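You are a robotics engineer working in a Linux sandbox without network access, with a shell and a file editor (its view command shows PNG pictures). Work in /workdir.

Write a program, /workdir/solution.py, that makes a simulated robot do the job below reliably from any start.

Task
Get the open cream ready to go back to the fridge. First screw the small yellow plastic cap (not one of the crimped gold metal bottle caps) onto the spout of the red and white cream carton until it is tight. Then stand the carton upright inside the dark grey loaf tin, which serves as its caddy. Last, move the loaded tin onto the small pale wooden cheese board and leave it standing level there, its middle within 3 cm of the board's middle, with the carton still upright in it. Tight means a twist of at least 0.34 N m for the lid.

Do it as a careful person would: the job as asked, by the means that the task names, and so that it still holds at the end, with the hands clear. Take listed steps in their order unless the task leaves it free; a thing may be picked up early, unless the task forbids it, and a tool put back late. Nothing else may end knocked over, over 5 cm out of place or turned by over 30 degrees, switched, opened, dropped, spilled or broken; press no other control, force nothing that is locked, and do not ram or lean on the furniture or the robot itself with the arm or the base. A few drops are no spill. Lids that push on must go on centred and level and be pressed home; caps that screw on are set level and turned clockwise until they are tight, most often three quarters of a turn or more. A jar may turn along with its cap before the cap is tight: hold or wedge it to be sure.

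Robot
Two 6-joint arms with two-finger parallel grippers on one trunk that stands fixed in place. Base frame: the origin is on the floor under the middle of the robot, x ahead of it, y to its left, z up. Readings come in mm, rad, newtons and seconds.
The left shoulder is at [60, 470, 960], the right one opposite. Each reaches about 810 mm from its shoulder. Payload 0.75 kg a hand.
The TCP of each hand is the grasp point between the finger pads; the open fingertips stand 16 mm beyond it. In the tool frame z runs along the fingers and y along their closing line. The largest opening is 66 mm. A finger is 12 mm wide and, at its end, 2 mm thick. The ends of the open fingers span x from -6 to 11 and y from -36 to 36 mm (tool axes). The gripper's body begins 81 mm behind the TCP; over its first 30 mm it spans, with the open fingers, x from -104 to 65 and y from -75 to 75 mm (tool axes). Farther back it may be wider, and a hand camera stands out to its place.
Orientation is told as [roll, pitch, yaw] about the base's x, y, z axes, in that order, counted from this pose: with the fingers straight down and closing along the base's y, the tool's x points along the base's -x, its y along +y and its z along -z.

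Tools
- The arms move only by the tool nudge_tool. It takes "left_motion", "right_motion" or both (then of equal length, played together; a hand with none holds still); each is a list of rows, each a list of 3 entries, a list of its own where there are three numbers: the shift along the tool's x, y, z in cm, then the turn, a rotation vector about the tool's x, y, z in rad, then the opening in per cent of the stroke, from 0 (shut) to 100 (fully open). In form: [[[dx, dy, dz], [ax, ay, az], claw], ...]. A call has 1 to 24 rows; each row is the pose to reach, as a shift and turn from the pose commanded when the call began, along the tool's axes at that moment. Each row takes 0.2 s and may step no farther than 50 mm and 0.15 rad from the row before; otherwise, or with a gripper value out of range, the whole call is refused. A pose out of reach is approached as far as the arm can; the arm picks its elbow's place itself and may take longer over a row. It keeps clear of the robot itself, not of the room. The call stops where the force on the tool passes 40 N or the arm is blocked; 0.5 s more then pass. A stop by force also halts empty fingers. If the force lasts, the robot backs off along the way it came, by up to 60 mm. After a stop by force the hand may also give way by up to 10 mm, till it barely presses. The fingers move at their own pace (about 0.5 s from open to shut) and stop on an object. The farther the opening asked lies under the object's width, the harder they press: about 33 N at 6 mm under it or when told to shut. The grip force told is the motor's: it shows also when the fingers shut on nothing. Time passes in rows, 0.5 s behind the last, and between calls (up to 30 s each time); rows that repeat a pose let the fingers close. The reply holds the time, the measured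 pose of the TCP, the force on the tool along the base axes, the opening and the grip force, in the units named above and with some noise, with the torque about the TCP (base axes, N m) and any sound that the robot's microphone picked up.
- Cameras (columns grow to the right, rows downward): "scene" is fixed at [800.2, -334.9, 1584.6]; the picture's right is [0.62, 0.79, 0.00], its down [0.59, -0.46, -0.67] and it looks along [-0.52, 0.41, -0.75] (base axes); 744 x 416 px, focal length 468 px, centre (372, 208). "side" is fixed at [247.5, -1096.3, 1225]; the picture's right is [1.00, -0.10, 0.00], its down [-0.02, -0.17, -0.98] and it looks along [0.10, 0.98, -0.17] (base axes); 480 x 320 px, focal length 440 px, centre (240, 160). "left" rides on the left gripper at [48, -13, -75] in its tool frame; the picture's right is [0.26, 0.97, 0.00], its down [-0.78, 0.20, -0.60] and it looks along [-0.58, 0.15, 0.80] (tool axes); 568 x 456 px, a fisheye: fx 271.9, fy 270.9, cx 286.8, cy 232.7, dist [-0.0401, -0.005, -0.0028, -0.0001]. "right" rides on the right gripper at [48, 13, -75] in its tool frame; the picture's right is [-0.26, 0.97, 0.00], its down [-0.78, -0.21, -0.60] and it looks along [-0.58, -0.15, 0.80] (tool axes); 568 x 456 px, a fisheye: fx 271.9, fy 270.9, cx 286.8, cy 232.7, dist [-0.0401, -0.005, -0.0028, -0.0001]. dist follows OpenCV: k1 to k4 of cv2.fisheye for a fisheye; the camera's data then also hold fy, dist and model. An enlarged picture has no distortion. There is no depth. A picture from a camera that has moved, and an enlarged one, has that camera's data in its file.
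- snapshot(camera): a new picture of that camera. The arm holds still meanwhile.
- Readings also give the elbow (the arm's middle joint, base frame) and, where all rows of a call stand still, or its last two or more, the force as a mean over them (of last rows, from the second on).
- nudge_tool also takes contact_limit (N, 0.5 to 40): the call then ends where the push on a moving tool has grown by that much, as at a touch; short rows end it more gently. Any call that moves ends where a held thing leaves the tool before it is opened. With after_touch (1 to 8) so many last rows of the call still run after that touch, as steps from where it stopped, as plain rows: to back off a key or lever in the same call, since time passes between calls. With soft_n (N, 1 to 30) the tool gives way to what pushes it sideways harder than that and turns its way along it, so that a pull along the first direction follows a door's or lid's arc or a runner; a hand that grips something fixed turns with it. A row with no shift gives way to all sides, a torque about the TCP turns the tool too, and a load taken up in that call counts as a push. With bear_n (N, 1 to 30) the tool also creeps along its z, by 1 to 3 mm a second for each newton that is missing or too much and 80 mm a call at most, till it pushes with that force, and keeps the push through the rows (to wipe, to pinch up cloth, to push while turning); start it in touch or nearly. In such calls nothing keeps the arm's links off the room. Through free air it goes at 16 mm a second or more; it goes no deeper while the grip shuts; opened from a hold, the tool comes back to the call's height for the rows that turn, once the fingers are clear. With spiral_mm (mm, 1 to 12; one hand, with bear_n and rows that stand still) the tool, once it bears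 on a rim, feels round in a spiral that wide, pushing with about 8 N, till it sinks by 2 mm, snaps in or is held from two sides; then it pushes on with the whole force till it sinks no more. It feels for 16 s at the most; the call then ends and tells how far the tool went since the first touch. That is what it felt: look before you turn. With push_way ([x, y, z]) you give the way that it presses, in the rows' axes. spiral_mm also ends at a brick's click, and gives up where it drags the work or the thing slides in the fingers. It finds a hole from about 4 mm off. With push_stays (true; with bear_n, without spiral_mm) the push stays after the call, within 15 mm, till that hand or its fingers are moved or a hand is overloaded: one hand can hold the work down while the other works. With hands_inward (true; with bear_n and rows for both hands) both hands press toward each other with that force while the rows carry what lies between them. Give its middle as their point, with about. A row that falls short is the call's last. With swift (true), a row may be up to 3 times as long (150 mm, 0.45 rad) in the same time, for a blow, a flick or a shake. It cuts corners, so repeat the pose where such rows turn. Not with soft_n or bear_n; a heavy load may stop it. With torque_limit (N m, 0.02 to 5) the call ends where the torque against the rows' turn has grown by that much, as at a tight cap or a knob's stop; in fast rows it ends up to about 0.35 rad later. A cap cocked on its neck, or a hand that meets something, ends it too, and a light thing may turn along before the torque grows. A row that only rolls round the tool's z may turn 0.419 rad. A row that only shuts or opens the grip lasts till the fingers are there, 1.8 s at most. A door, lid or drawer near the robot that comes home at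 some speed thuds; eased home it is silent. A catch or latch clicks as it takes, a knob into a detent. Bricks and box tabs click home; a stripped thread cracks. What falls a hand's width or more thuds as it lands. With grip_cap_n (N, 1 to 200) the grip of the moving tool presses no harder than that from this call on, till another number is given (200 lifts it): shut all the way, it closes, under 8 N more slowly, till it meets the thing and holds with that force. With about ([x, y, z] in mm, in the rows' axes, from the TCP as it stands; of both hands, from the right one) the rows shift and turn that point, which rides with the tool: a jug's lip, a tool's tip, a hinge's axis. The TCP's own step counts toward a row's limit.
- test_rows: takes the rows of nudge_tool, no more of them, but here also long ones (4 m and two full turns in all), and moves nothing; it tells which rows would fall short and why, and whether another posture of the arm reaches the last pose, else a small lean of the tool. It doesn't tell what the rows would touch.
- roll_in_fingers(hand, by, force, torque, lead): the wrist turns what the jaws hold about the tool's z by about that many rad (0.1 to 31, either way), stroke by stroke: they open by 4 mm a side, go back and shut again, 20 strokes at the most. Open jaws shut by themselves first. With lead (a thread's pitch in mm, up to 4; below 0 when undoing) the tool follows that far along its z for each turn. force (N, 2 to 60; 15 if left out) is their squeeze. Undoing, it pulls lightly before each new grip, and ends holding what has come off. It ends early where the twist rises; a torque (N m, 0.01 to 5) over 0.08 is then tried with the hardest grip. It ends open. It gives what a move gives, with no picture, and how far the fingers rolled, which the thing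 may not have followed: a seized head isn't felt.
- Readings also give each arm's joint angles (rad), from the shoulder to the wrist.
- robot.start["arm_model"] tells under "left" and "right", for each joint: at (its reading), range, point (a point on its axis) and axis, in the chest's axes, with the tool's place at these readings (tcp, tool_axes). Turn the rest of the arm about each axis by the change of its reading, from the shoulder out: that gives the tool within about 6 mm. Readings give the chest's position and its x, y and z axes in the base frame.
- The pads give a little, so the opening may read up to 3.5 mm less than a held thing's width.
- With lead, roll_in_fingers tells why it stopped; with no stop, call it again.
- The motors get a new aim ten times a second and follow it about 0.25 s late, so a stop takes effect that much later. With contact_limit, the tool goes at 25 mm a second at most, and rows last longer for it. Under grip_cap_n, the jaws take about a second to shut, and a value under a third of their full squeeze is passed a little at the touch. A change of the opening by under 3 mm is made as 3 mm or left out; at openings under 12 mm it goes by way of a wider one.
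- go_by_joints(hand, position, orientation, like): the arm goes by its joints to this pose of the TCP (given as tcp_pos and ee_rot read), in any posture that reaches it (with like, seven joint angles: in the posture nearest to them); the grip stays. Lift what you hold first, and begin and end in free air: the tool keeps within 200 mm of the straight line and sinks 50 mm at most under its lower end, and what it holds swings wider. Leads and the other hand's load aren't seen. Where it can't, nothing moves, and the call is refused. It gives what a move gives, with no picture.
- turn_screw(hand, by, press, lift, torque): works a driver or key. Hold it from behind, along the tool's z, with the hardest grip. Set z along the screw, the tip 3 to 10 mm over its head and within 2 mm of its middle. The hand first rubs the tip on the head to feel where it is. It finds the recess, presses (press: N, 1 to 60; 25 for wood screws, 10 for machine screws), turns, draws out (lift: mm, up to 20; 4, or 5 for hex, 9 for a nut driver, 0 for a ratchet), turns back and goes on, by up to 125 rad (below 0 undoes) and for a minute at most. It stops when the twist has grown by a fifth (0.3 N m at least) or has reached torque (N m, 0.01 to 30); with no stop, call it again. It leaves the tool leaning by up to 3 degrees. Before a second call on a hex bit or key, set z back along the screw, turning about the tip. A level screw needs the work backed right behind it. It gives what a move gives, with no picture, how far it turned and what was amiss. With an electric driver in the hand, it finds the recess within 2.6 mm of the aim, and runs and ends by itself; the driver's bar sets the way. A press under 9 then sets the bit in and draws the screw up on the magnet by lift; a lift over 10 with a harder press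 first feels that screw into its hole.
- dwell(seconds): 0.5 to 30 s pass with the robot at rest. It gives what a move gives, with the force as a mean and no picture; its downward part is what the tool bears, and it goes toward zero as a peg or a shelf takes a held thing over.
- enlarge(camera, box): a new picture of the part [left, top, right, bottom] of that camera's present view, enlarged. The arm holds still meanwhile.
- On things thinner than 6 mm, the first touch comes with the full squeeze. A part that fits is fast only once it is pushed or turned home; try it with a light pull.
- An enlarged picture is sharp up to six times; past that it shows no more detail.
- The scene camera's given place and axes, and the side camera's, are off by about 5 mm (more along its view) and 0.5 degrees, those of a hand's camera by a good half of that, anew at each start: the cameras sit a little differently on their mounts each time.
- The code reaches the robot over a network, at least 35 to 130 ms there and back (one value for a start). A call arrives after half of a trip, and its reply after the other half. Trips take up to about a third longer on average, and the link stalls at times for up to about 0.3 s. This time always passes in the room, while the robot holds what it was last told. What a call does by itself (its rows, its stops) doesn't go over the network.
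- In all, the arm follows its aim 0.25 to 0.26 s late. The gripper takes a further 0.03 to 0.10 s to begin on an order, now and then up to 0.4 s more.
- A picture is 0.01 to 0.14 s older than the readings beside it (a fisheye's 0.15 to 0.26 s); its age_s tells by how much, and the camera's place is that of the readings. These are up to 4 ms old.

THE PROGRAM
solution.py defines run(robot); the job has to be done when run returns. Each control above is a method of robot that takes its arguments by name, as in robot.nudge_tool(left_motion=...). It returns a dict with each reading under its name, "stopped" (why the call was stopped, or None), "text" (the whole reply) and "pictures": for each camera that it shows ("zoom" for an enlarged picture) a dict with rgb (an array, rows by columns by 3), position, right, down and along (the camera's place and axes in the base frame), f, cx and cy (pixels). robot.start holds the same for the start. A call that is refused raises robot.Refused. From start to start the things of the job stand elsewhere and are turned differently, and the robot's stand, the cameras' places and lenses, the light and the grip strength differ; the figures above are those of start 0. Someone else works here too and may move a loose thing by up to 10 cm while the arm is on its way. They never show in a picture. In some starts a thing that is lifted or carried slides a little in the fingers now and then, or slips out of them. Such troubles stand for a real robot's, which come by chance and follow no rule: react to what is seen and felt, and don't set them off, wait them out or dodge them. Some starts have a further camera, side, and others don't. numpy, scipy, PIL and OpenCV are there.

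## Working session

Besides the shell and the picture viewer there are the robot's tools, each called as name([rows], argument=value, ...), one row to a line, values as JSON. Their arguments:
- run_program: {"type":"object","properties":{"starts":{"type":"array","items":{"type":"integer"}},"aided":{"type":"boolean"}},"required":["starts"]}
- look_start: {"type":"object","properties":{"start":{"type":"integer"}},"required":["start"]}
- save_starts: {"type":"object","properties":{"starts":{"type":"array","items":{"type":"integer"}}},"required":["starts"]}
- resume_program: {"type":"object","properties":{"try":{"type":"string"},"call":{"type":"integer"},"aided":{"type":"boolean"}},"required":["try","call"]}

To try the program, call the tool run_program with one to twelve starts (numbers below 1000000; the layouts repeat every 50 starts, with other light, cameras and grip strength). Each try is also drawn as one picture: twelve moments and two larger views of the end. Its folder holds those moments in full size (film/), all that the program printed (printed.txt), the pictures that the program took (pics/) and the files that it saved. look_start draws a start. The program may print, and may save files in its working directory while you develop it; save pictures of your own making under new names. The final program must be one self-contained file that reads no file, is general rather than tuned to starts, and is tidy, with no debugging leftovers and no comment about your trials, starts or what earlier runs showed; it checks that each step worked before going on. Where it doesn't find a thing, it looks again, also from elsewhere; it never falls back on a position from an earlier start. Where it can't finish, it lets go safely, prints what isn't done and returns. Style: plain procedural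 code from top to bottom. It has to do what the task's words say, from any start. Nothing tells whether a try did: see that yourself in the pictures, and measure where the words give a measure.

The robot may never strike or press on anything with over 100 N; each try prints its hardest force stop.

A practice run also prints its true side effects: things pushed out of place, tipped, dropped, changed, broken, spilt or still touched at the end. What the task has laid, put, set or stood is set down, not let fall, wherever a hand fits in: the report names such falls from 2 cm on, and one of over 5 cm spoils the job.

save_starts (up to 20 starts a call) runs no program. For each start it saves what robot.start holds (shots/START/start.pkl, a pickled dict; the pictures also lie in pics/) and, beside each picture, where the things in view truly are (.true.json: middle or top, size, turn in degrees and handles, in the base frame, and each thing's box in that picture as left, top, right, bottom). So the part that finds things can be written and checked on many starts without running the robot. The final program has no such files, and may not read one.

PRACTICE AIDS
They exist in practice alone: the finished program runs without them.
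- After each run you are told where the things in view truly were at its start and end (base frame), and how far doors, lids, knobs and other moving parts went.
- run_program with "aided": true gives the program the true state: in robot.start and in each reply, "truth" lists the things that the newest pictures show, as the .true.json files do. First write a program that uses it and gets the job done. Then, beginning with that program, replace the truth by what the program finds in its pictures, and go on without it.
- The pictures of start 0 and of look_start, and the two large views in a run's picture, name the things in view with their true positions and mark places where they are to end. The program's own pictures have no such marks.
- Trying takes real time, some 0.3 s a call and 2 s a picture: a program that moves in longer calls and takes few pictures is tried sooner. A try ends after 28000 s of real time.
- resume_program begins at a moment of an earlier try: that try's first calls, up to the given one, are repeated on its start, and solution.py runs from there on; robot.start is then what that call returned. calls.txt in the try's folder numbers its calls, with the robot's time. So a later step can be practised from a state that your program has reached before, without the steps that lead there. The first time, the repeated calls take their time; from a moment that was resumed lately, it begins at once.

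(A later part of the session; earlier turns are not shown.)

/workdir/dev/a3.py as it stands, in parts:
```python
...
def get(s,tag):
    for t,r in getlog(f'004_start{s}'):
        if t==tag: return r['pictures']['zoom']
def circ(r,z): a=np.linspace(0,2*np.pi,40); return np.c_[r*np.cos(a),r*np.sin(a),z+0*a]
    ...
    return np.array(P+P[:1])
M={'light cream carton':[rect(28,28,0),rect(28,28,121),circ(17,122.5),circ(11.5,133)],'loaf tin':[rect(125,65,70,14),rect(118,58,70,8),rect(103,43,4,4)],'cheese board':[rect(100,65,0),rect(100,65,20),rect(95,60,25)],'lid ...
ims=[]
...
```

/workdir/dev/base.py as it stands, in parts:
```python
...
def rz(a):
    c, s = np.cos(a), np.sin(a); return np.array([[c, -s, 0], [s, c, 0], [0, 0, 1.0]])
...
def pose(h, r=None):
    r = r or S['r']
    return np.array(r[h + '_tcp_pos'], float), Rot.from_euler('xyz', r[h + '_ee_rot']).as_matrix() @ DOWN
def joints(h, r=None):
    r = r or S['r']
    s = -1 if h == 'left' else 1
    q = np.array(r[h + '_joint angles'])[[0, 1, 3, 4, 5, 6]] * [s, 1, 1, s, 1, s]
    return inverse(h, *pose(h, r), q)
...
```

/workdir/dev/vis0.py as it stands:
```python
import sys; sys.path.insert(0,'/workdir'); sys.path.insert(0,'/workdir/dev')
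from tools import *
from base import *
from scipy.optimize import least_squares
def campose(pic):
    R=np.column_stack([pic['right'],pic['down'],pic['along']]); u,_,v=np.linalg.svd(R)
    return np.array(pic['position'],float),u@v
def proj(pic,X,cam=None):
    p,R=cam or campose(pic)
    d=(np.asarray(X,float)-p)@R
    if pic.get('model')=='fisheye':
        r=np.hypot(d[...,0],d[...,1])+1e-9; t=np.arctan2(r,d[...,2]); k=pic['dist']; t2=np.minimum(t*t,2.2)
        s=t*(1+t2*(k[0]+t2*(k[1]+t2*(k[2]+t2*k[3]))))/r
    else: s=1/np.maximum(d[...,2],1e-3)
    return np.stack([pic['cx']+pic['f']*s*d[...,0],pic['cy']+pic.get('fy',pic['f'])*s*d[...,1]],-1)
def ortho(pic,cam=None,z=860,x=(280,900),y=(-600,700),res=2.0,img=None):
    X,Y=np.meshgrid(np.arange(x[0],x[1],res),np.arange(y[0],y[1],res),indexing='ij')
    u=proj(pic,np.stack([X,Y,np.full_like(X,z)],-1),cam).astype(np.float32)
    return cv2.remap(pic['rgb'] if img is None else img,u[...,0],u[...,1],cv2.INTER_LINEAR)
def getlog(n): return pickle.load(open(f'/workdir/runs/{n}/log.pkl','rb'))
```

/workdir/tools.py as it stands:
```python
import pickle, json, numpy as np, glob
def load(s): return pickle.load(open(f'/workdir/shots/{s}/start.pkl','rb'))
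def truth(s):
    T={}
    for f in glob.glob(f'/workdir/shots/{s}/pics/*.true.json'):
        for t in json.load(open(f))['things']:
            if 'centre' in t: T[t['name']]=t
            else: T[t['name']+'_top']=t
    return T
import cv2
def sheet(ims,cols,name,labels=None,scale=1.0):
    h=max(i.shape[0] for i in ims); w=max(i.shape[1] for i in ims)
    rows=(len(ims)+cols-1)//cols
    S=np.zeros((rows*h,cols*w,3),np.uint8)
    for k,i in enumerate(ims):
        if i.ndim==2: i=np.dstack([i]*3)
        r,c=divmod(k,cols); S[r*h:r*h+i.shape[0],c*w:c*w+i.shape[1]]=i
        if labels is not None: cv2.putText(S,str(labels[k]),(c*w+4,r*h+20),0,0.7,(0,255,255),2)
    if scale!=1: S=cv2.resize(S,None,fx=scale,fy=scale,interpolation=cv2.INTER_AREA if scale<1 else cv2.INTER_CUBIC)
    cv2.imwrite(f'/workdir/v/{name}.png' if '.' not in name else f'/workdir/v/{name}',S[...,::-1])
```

View /workdir/v/a.jpg

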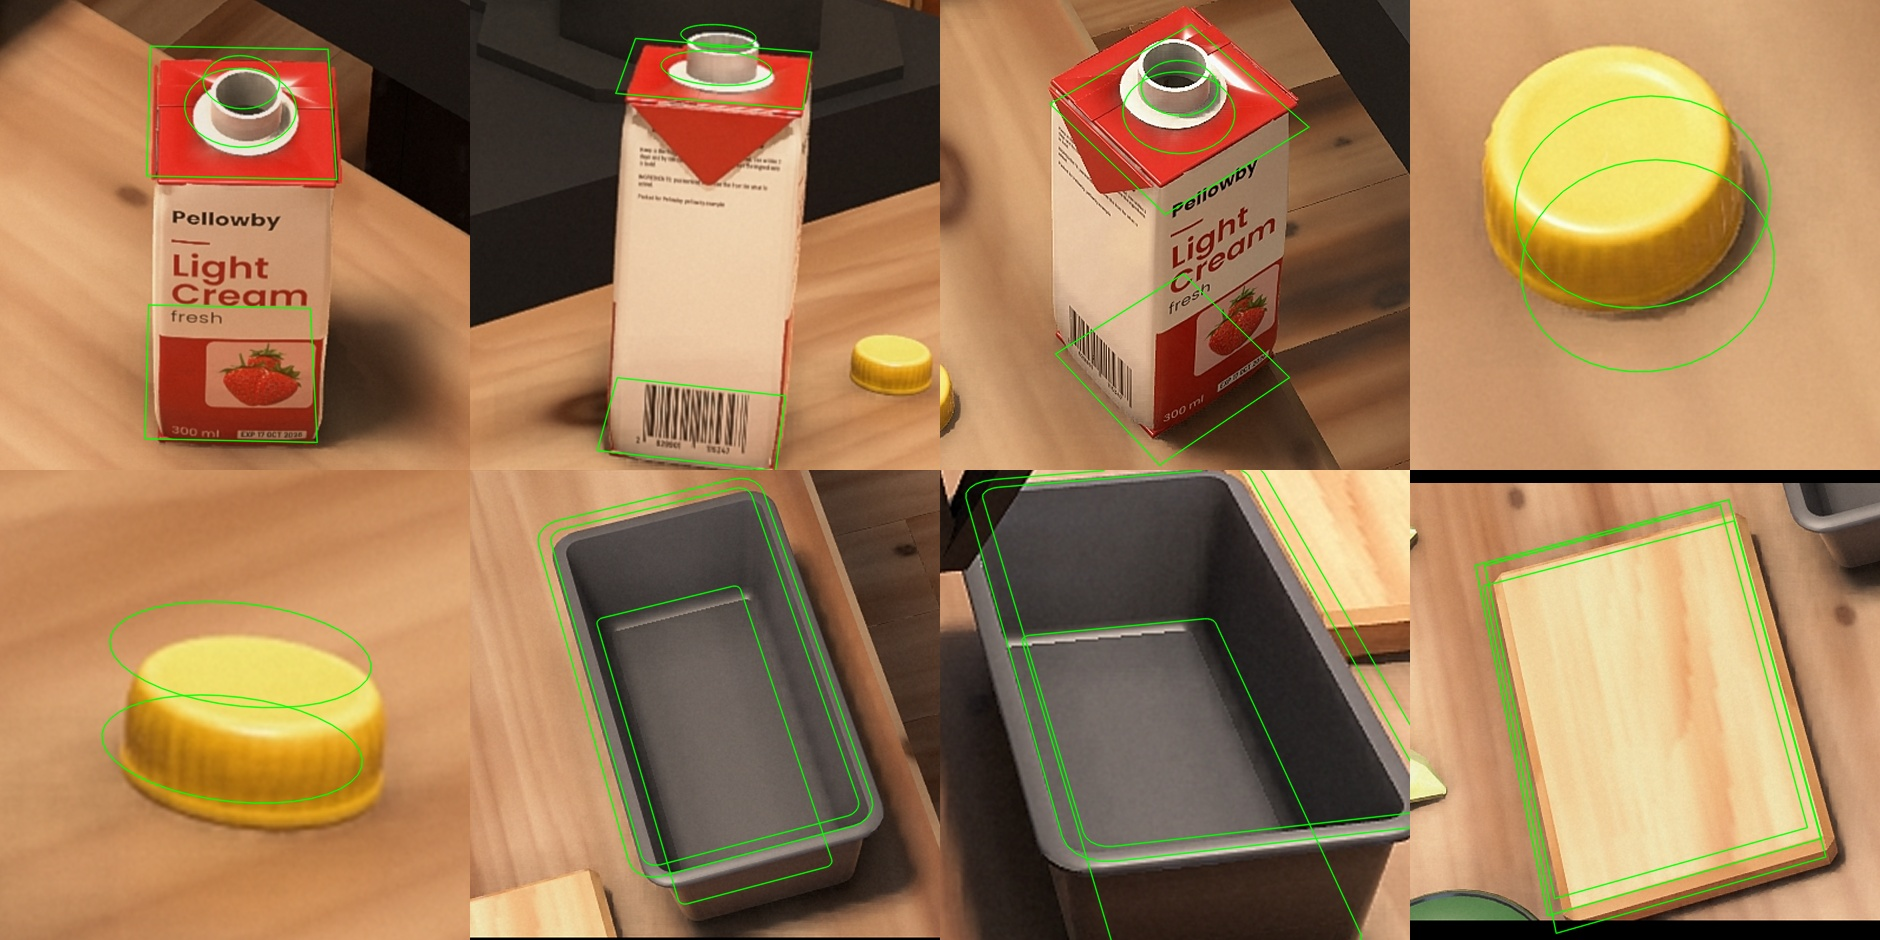

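```bash
cd /workdir; cat > dev/fit0.py <<'E'
from vis0 import *
# cues: 0 any, 1 red falls outward, 2 red rises, 3 bright rises, 4 bright falls, 5 yellow falls, 6 chroma rises
def ring(r,z,cue,n=32):
    a=(np.arange(n)+.5)*2*np.pi/n; o=np.c_[np.cos(a),np.sin(a),0*a]
    return np.c_[o*r+[0,0,z],-o[:,1],o[:,0],0*a,o,cue+0*a]
def line(a,b,out,cue,n):
    a,b=np.array(a,float),np.array(b,float); t=(np.arange(n)[:,None]+.5)/n
    return np.c_[a+(b-a)*t,np.tile(np.r_[(b-a)/np.linalg.norm(b-a),out,cue],(n,1))]
def frame(a,b,z,cue,n,m,cut=0):
    return np.vstack([line([s*a,-b+cut,z],[s*a,b-cut,z],[s,0,0],cue,m) for s in(1,-1)]+[line([-a+cut,s*b,z],[a-cut,s*b,z],[0,s,0],cue,n) for s in(1,-1)])
def facing(E,eye,lift=0):
    d=eye-E[:,:3]; d/=np.linalg.norm(d,axis=1)[:,None]
    return np.sum(d*E[:,6:9],1)+lift*d[:,2]
CD=np.array([27.8,27.3,120,16,121.5,10.8,9.3,132.5,27.3])
def carton(eye,D=CD,full=False):
    a,b,h,rf,zf,ro,ri,zs,v=D
    top=frame(a,b,h,1,12,12,2); fl=ring(rf,zf,2); foot=frame(v,v,0,0,8,8,2)
    at=fl[:,:3]+(eye-fl[:,:3])*((zs-zf)/(eye[2]-zf))
    E=[top,fl,ring(ro,zs,4,24),ring(ri,zs,3,24),foot]
    V=[(facing(top,eye)<0)|(top[:,6]==0),np.hypot(at[:,0],at[:,1])>ro+1.5,np.ones(48,bool),facing(foot,eye)>0.1]
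    for sx in(1,-1):
        for sy in(1,-1):
            E.append(line([sx*v,sy*v,4],[sx*v,sy*v,110],[sx*.7,sy*.7,0],0,14)); V.append(np.full(14,max(sx*eye[0],sy*eye[1])>v+12))
    return np.vstack(E),np.concatenate(V)
TD=np.array([125,65,69,118,58,70.])
def tin(eye,D=TD):
    E=np.vstack([frame(D[0],D[1],D[2],0,24,12,14),frame(D[3],D[4],D[5],0,24,12,10)]); E[:72,9]=np.where(facing(E[:72],eye,-0.35)<0,6,0)
    return E,np.ones(len(E),bool)
BD=np.array([95,60,25,20.])
def board(eye,D=BD):
    top=frame(D[0],D[1],D[2],4,18,12,4); mid=frame(100,65,D[3],0,18,12,6); foot=frame(100,65,25-D[3],0,18,12,6)
    return np.vstack([top,mid,foot]),np.r_[np.ones(60,bool),facing(mid,eye,1)>0.3,facing(foot,eye)>0.2]
LD=np.array([12.7,10,13.4,0.7])
def cap(eye,D=LD):
    top=ring(D[0],D[1],5); foot=ring(D[2],D[3],5)
    return np.vstack([top,foot]),np.r_[facing(top,eye)<0,facing(foot,eye)>0]
def responses(img,u,n,cue,ks):
    t=np.c_[-n[:,1],n[:,0]]; st=ks[1]-ks[0]; kk=np.r_[ks[0]-st,ks,ks[-1]+st]
    g=(u[:,None]+kk[None,:,None]*n[:,None]).astype(np.float32)
    c=sum(cv2.remap(img,g[...,0]+np.float32(o*t[:,:1]),g[...,1]+np.float32(o*t[:,1:]),cv2.INTER_LINEAR,borderValue=(np.nan,)*3) for o in(-1.2,0,1.2))/3+12
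    R,G,B=c[...,0],c[...,1],c[...,2]
    D=lambda f:(f[:,2:]-f[:,:-2])/min(1,st)
    L,red,ch,ye=D(np.log(R+G+B)),D(np.log(R/G)),D(np.log(R/B)),D(np.log(G*G/(B*R)))
    r=np.choose(cue.astype(int)[:,None],[np.sqrt(L*L+2*red*red+2*ch*ch),-red,red,L,-L,-ye,2*ch+.3*np.abs(L)])
    return np.nan_to_num(np.maximum(r,0))
def align(pic,img,scene,sigma,reach=(20,6,3),x=None,starts=60,verbose=False):
    """scene(x)-> edges in camera-picture world frame (N,10), visible"""
    sigma=np.array(sigma,float); x=np.zeros(len(sigma)) if x is None else x/sigma; rng=np.random.default_rng(0); I=np.eye(len(x))
    for it,rc in enumerate(reach):
        E,V=scene(x*sigma); E=E[V]; u=proj(pic,E[:,:3]); t=proj(pic,E[:,:3]+.1*E[:,3:6])-u
        n=np.c_[t[:,1],-t[:,0]]; n/=np.linalg.norm(n,axis=1)[:,None]+1e-12
        n*=np.where(np.sum(n*(proj(pic,E[:,:3]+.1*E[:,6:9])-u),1)<0,-1,1)[:,None]
        J=np.stack([np.sum(n*(proj(pic,scene((x+.01*e)*sigma)[0][V,:3])-u),1)*100 for e in I],1)
        st=max(.5,rc/20); ks=np.arange(-rc,rc+1e-6,st)
        r=responses(img,u,n,E[:,9],ks)
        a,b,c=r[:,:-2],r[:,1:-1],r[:,2:]
        pk=np.where((b>a)&(b>=c),b,0); idx=np.argsort(-pk,1)[:,:4]; tk=lambda m:np.take_along_axis(m,idx,1)
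        s=tk(pk); pos=ks[1:-1][idx]+st*np.clip(.5*(tk(a)-tk(c))/(tk(a)-2*tk(b)+tk(c)-1e-9),-.5,.5)
        s=s*s/(s*s+.07**2)*np.sqrt(s/(s[:,:1]+1e-9))
        K=starts if it==0 else 1
        d=rng.normal(size=(K,len(x))); d[0]=0
        for w in np.geomspace(rc/3,max(.6,rc/12),8):
            e=pos[None]-(d@J.T)[...,None]; g=s*np.exp(-.5*(e/w)**2); tot=g.sum(2)
            wt=tot/(tot+.3); m=(g*e).sum(2)/(tot+1e-9)
            k=wt/(2*w)**2; H=(J.T[None]*k[:,None])@J+I
            d=d+np.linalg.solve(H,((k*m)@J-(x+d))[...,None])[...,0]
        sc=g.max(2).sum(1)-1.0*np.sum((x+d)**2,1); b=np.argmax(sc); x=x+d[b]
    seen=r.max(1)>0
    return x*sigma,g[b].max(1).sum()/max(seen.sum(),1),int(seen.sum()),np.sqrt(np.diag(np.linalg.inv(H[b])))*sigma
def put(model,pos,R,pic,*a):
    E,V=model(R.T@(pic['position']-pos),*a)
    return np.c_[E[:,:3]@R.T+pos,E[:,3:6]@R.T,E[:,6:9]@R.T,E[:,9]],V
def prep(pic,blur=.7): return cv2.GaussianBlur(pic['rgb'].astype(np.float32),(0,0),blur)
def draw(pic,EV,sc=1):
    im=cv2.resize(pic['rgb'],None,fx=sc,fy=sc,interpolation=cv2.INTER_CUBIC)
    for u in proj(pic,EV[0][EV[1],:3]):
        if np.abs(u).max()<3000: cv2.circle(im,tuple(np.round(((u+.5)*sc-.5)*16).astype(int)),16,(0,255,0),-1,cv2.LINE_AA,4)
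    return im
MOD={'light cream carton':(carton,CD),'loaf tin':(tin,TD),'cheese board':(board,BD),'lid':(cap,LD)}
E
cat > dev/a4.py <<'E'
from fit0 import *
np.set_printoptions(precision=2)
for n,(mod,D) in MOD.items():
  print(n,D)
  for s in (0,2,5,7):
    T=truth(s)[n]; o=np.array([*T['centre'][:2],860.])
    for t,r in getlog(f'004_start{s}'):
        if t.startswith(n):
            p=r['pictures']['zoom']; cp,cR=campose(p); k=p['f']/np.linalg.norm(o-cp); img=prep(p,max(.7,k/4))
            f=lambda x:put(mod,o+cR[:,:2]@x[:2],rz(np.radians(T['yaw'])+x[2]),p,D+(x[3:] if len(x)>3 else 0))
            x,sc,N,sd=align(p,img,f,[7,7,.01],(16*k,5*k,2*k))
            x,sc,N,sd=align(p,img,f,[7,7,.01]+[1.5]*len(D),(3*k,2*k,1.5*k),np.r_[x,0*D],starts=20)
            if sc>.4: print(' ',s,t[-5:],f'{k:.1f} {sc:.2f}',x[:2],D+x[3:])
E
python3 dev/a4.py
```

```text
light cream carton [ 27.8  27.3 120.   16.  121.5  10.8   9.3 132.5  27.3]
  0 scene 2.4 0.71 [ 3.32 11.07] [ 28.1   26.56 120.16  16.34 121.74  10.89   9.27 132.21  26.27]
  0 /side 2.0 0.60 [ 4.5  -3.62] [ 28.19  26.87 120.16  16.42 121.87  11.35   8.82 131.99  26.62]
  2 scene 2.4 0.71 [1.71 2.23] [ 28.44  26.75 119.66  16.4  121.12  10.97   9.11 131.31  26.92]
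  2 /side 1.9 0.68 [1.47 1.77] [ 28.03  27.11 121.48  16.71 122.01  11.47   8.9  132.17  27.29]
  5 scene 2.5 0.71 [6.4  3.22] [ 28.31  26.6  120.43  16.31 122.7   10.88   9.16 132.99  26.52]
  7 scene 2.4 0.67 [-1.58 -7.39] [ 28.49  27.42 120.5   16.52 121.85  11.07   9.41 132.18  27.12]
  7 /side 2.0 0.54 [-11.46   6.59] [ 26.99  27.07 120.71  16.52 122.12  11.39   8.25 132.25  27.36]
loaf tin [125.  65.  69. 118.  58.  70.]
  0 scene 1.6 0.86 [ 1.88 11.7 ] [125.37  65.38  68.49 117.03  56.86  70.08]
  0 /side 1.2 0.90 [ 3.36 -2.1 ] [127.17  64.5   69.27 118.56  56.95  69.86]
  2 scene 1.6 0.83 [3.03 4.93] [124.52  65.41  68.63 115.91  56.78  69.95]
  2 /side 1.2 0.88 [0.77 2.73] [125.78  67.54  68.86 117.3   56.67  70.08]
  5 scene 1.6 0.84 [7.28 5.99] [124.24  64.6   69.01 117.45  56.81  69.64]
  5 /side 1.2 0.80 [-8.8   1.81] [124.39  65.01  68.22 119.88  56.74  70.74]
  7 scene 1.6 0.90 [ -2.36 -10.27] [128.46  65.42  68.92 119.31  57.48  70.87]
  7 /side 1.2 0.80 [-12.93   7.8 ] [123.85  64.52  68.74 117.67  56.85  69.89]
cheese board [95. 60. 25. 20.]
  0 scene 1.9 0.78 [ 2.02 12.86] [95.21 60.12 26.21 20.29]
  0 /side 1.5 0.89 [ 3.89 -1.22] [96.25 60.32 25.79 19.99]
  2 scene 1.9 0.82 [2.97 3.43] [94.34 59.81 24.51 19.92]
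  2 /side 1.4 0.87 [0.47 3.51] [95.3  60.29 25.74 20.04]
  5 scene 1.9 0.86 [7.73 4.3 ] [94.52 59.84 24.32 19.91]
  5 /side 1.4 0.63 [-9.13  3.35] [95.08 60.3  25.36 19.97]
  7 scene 1.9 0.67 [-4.32 -9.25] [96.73 60.6  27.02 20.09]
  7 /side 1.5 0.76 [-12.92   7.6 ] [94.71 60.22 25.22 19.95]
lid [12.7 10.  13.4  0.7]
  2 scene 6.7 0.80 [1.85 2.92] [12.77  9.82 13.49  0.8 ]
  2 /side 3.6 0.90 [2.01 2.88] [12.56 10.53 13.23  0.06]
  5 scene 4.6 0.80 [7.33 3.35] [12.79  9.62 13.48  1.01]
  7 scene 4.6 0.81 [-3.62 -6.37] [12.93 10.24 13.61  0.66]
  7 /side 3.5 0.73 [-12.03   7.13] [12.5  10.28 12.95  0.12]
```

```bash
cd /workdir; sed -i 's/^CD=.*/CD=np.array([28.3,26.9,120.3,16.45,121.9,11.0,9.2,132.2,26.9])/; s/^TD=.*/TD=np.array([125,65,68.7,117,57,70.])/; s/^LD=.*/LD=np.array([12.8,9.9,13.5,0.8])/' dev/fit0.py
cat > dev/a5.py <<'E'
from fit0 import *
np.set_printoptions(precision=1)
out=[];ims=[]
for s in (0,2,5,7):
    L=getlog(f'004_start{s}'); T=truth(s)
    for h in ('left','right'):
        rs=[r for t,r in L if h in r.get('pictures',{})]
        m=np.percentile([r['pictures'][h]['rgb'].max(2) for r in rs],80,axis=0)<85
        m=cv2.dilate(m.astype(np.uint8),np.ones((7,7)))>0
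        for i,r in enumerate(rs):
            p=r['pictures'][h]; rd=r.get('reading',r); P,R=pose(h,rd); q=joints(h,rd); img=prep(p); img[m]=np.nan
            def f(x):
                Q=Rot.from_rotvec(x[3:]).as_matrix().T
                EV=[put(MOD[n][0],P+Q@(np.array([*T[n]['centre'][:2],860.])-P-x[:3]),Q@rz(np.radians(T[n]['yaw'])),p) for n in MOD]
                return np.vstack([e for e,v in EV]),np.concatenate([v for e,v in EV])
            t0=time.time(); x,sc,N,sd=align(p,img,f,[8,8,8,.04,.04,.04],(36,10,4,3),starts=300)
            if N>100 and sc>.55:
                print(s,h[0],i,f'{sc:.2f} {N}','q',np.round(np.degrees(q)).astype(int),'dp',x[:3],'rot(arm frame)',np.degrees(rz(-q[0])@x[3:]),'tool',np.degrees(R.T@x[3:])); out.append((s,h,q,x))
            if s==0 and i<4: ims.append(draw(p,f(x)))
pickle.dump(out,open('v/err.pkl','wb')); sheet(ims,4,'a.jpg',None,.8)
E
python3 dev/a5.py
```

```text
0 l 1 0.60 149 q [-21   6  75   0  99  -1] dp [-0.9  1.2  1.1] rot(arm frame) [ 0.4 -1.7  1.1] tool [-0.4 -1.7 -1.1]
0 l 4 0.61 191 q [-45  19  67   0  94 -90] dp [ 1.4 -3.8  1. ] rot(arm frame) [ 0.4 -1.1  0.8] tool [ 1.1 -0.4 -0.8]
0 l 5 0.59 182 q [ -44   18   67   -1   94 -175] dp [ 0.8 -2.4  1.3] rot(arm frame) [ 0.1 -1.2  0.9] tool [ 0.2  1.2 -0.9]
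0 r 1 0.59 244 q [ 19  12  67   1 101   0] dp [-2.1  1.6 12. ] rot(arm frame) [ 2.1 -1.3 -1.2] tool [-2.1 -1.4  1.2]
0 r 2 0.66 192 q [ 39  22  55   0 103  -2] dp [-1.9  0.9  8.5] rot(arm frame) [ 2.8 -0.8 -1.2] tool [-2.8 -0.9  1.2]
0 r 3 0.60 147 q [39 21 64  0 95 89] dp [-2.9  1.1 -2.2] rot(arm frame) [ 2.5 -3.2 -1.2] tool [-3.3  2.5  1.1]
0 r 4 0.62 264 q [ 39  21  64   0  95 -91] dp [ 0.6 -0.4  7. ] rot(arm frame) [ 2.4 -1.  -1.6] tool [ 1.1 -2.3  1.6]
2 l 3 0.59 287 q [-45  19  68   0  94   0] dp [-1.4 -6.7 -2.1] rot(arm frame) [-0.2 -2.1  1.3] tool [ 0.2 -2.1 -1.3]
2 l 4 0.70 241 q [-45  18  67   0  94 -90] dp [-0.3 -3.  -1.5] rot(arm frame) [-0.4 -1.7  1.4] tool [ 1.7  0.3 -1.4]
2 l 5 0.62 322 q [-45  19  67   0  94  90] dp [-5.1 -6.  -2.4] rot(arm frame) [-0.5 -2.3  1.2] tool [-2.3 -0.5 -1.2]
2 l 6 0.67 193 q [-45  20  67   0  94 175] dp [-4.2 -1.8 -2. ] rot(arm frame) [-0.7 -1.8  1.2] tool [-0.9  1.7 -1.2]
2 l 8 0.73 102 q [ -45   48   27   19   71 -120] dp [-2.7 -0.9  2.2] rot(arm frame) [-0.8 -2.3  0.3] tool [ 1.6  1.3 -1.4]
2 r 1 0.61 271 q [ 20  12  67   1 101   0] dp [-4.3  1.  -0.1] rot(arm frame) [1.5 1.9 0.9] tool [-1.5  1.9 -0.8]
2 r 2 0.64 198 q [ 39  22  55   0 102  -1] dp [-2.1 -2.9 -3.2] rot(arm frame) [1.9 2.5 1.1] tool [-2.   2.4 -1.1]
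2 r 3 0.68 177 q [39 21 64  0 95 89] dp [ 2.  -1.7 -4.6] rot(arm frame) [1.8 2.7 0.6] tool [ 2.7  1.8 -0.6]
2 r 4 0.60 327 q [ 39  21  64   0  95 -91] dp [-0.7 -8.5 -3.7] rot(arm frame) [2.4 2.7 0.9] tool [-2.6 -2.4 -0.9]
5 l 4 0.61 202 q [-45  19  68   0  93 -90] dp [ 5.   7.3 -2.1] rot(arm frame) [5.5 3.9 4.8] tool [-3.9 -5.5 -4.8]
5 l 5 0.57 321 q [-45  18  68  -1  94  90] dp [ 9.9 10.9 -1.1] rot(arm frame) [5.4 3.7 4.7] tool [ 3.7  5.4 -4.7]
5 r 1 0.66 271 q [ 19  12  67   1 101   0] dp [-3.1  5.   6.9] rot(arm frame) [ 0.1 -0.8  0.2] tool [-0.1 -0.8 -0.2]
5 r 2 0.71 257 q [ 39  22  55   0 102  -1] dp [-2.4  4.4  5. ] rot(arm frame) [ 0.5 -0.1  0.2] tool [-0.5 -0.1 -0.3]
5 r 3 0.75 208 q [39 21 64  0 95 89] dp [3.1 5.7 5.2] rot(arm frame) [1.2 0.3 0.1] tool [ 0.3  1.2 -0.1]
5 r 4 0.58 342 q [ 39  21  64   0  95 -91] dp [-0.1 -0.6  4.3] rot(arm frame) [ 0.9 -0.3  0.3] tool [ 0.3 -0.9 -0.3]
5 r 5 0.56 285 q [51 24 63 -1 63  2] dp [-2.6 -0.3  3.2] rot(arm frame) [ 0.7 -0.6  0.3] tool [-0.7 -0.5  0.1]
5 r 6 0.67 155 q [57 28 67  0 29  0] dp [-3.1 -2.3  1.8] rot(arm frame) [ 0.4 -0.5 -0.3] tool [ 0.  -0.5  0.5]
5 r 8 0.68 275 q [ 56  22  76 175 -21 -64] dp [-0.  -3.3  4.6] rot(arm frame) [ 1.   0.8 -0. ] tool [1.  0.1 0.8]
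7 l 1 0.62 292 q [-21   6  75  -1  99  -1] dp [-7.7  5.2  7.9] rot(arm frame) [-2.8  0.  -1.8] tool [2.8 0.1 1.8]
7 l 2 0.60 274 q [-45  21  53   0 106   0] dp [-5.3  7.3  8.8] rot(arm frame) [-2.9 -0.4 -2.2] tool [ 2.9 -0.4  2.2]
7 l 3 0.63 251 q [-45  19  67   0  94   0] dp [-6.1  6.8  8.1] rot(arm frame) [-2.9 -0.4 -1.7] tool [ 2.9 -0.4  1.7]
7 l 4 0.69 252 q [-45  19  67   0  94 -90] dp [-5.6 -4.   8.8] rot(arm frame) [-2.7  0.3 -1.6] tool [-0.3  2.7  1.6]
7 l 5 0.63 219 q [ -45   19   69    0   93 -175] dp [ 2.5 -4.7  5.6] rot(arm frame) [-2.1  0.5 -2.3] tool [-2.1 -0.4  2.3]
7 l 6 0.65 277 q [-45  19  69   0  93 -55] dp [-9.  -0.8  6.7] rot(arm frame) [-2.4  0.1 -1.7] tool [1.3 2.1 1.7]
7 l 8 0.65 102 q [-45  17  71  -3 117 175] dp [ 2.5 -7.5  5.7] rot(arm frame) [-2.   0.3 -2.3] tool [-0.7 -0.5  2.9]
7 r 1 0.71 203 q [ 19  12  67   1 101  -1] dp [-0.4  0.9  4.1] rot(arm frame) [-0.5 -2.2  0.1] tool [ 0.6 -2.2 -0.1]
7 r 2 0.66 234 q [ 39  22  55   0 103  -1] dp [1.  0.9 1.2] rot(arm frame) [ 0.4 -2.2  0.2] tool [-0.4 -2.2 -0.2]
7 r 3 0.67 207 q [39 21 63  0 95 89] dp [-1.8  7.4  1.3] rot(arm frame) [-0.7 -1.7 -0. ] tool [-1.7 -0.7  0. ]
7 r 4 0.72 207 q [ 39  20  66   0  94 175] dp [0.2 7.  0.3] rot(arm frame) [-0.5 -2.2  0.2] tool [-0.7  2.2 -0.2]
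7 r 8 0.75 198 q [ 51  16  79 -30  79 175] dp [-0.5  9.9  2.1] rot(arm frame) [-0.2 -1.5  1.3] tool [-0.4  1.9 -0.4]
```

View /workdir/v/a.jpg

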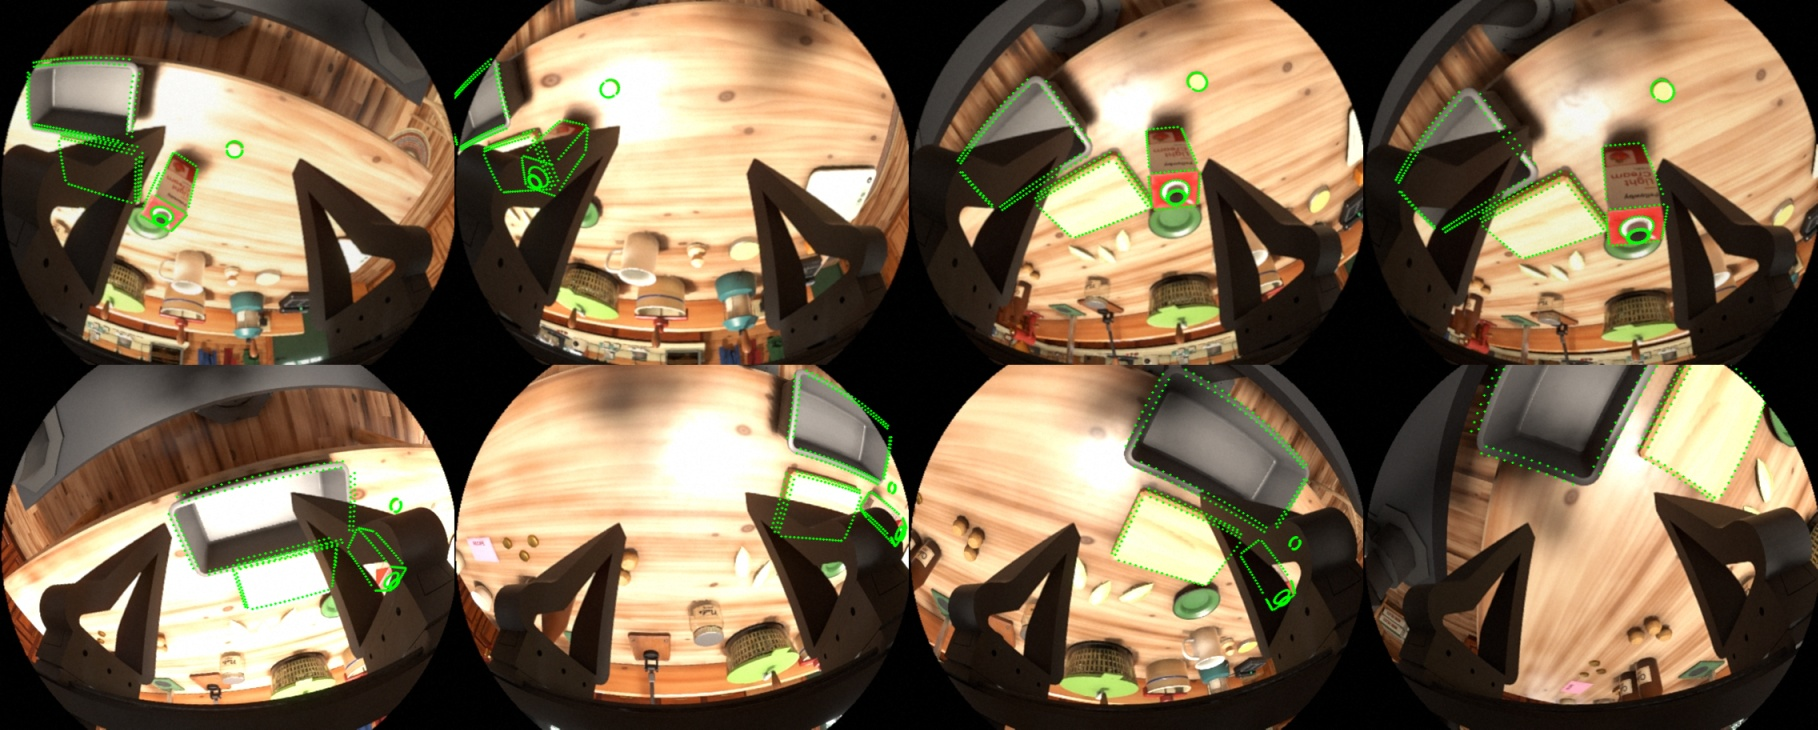

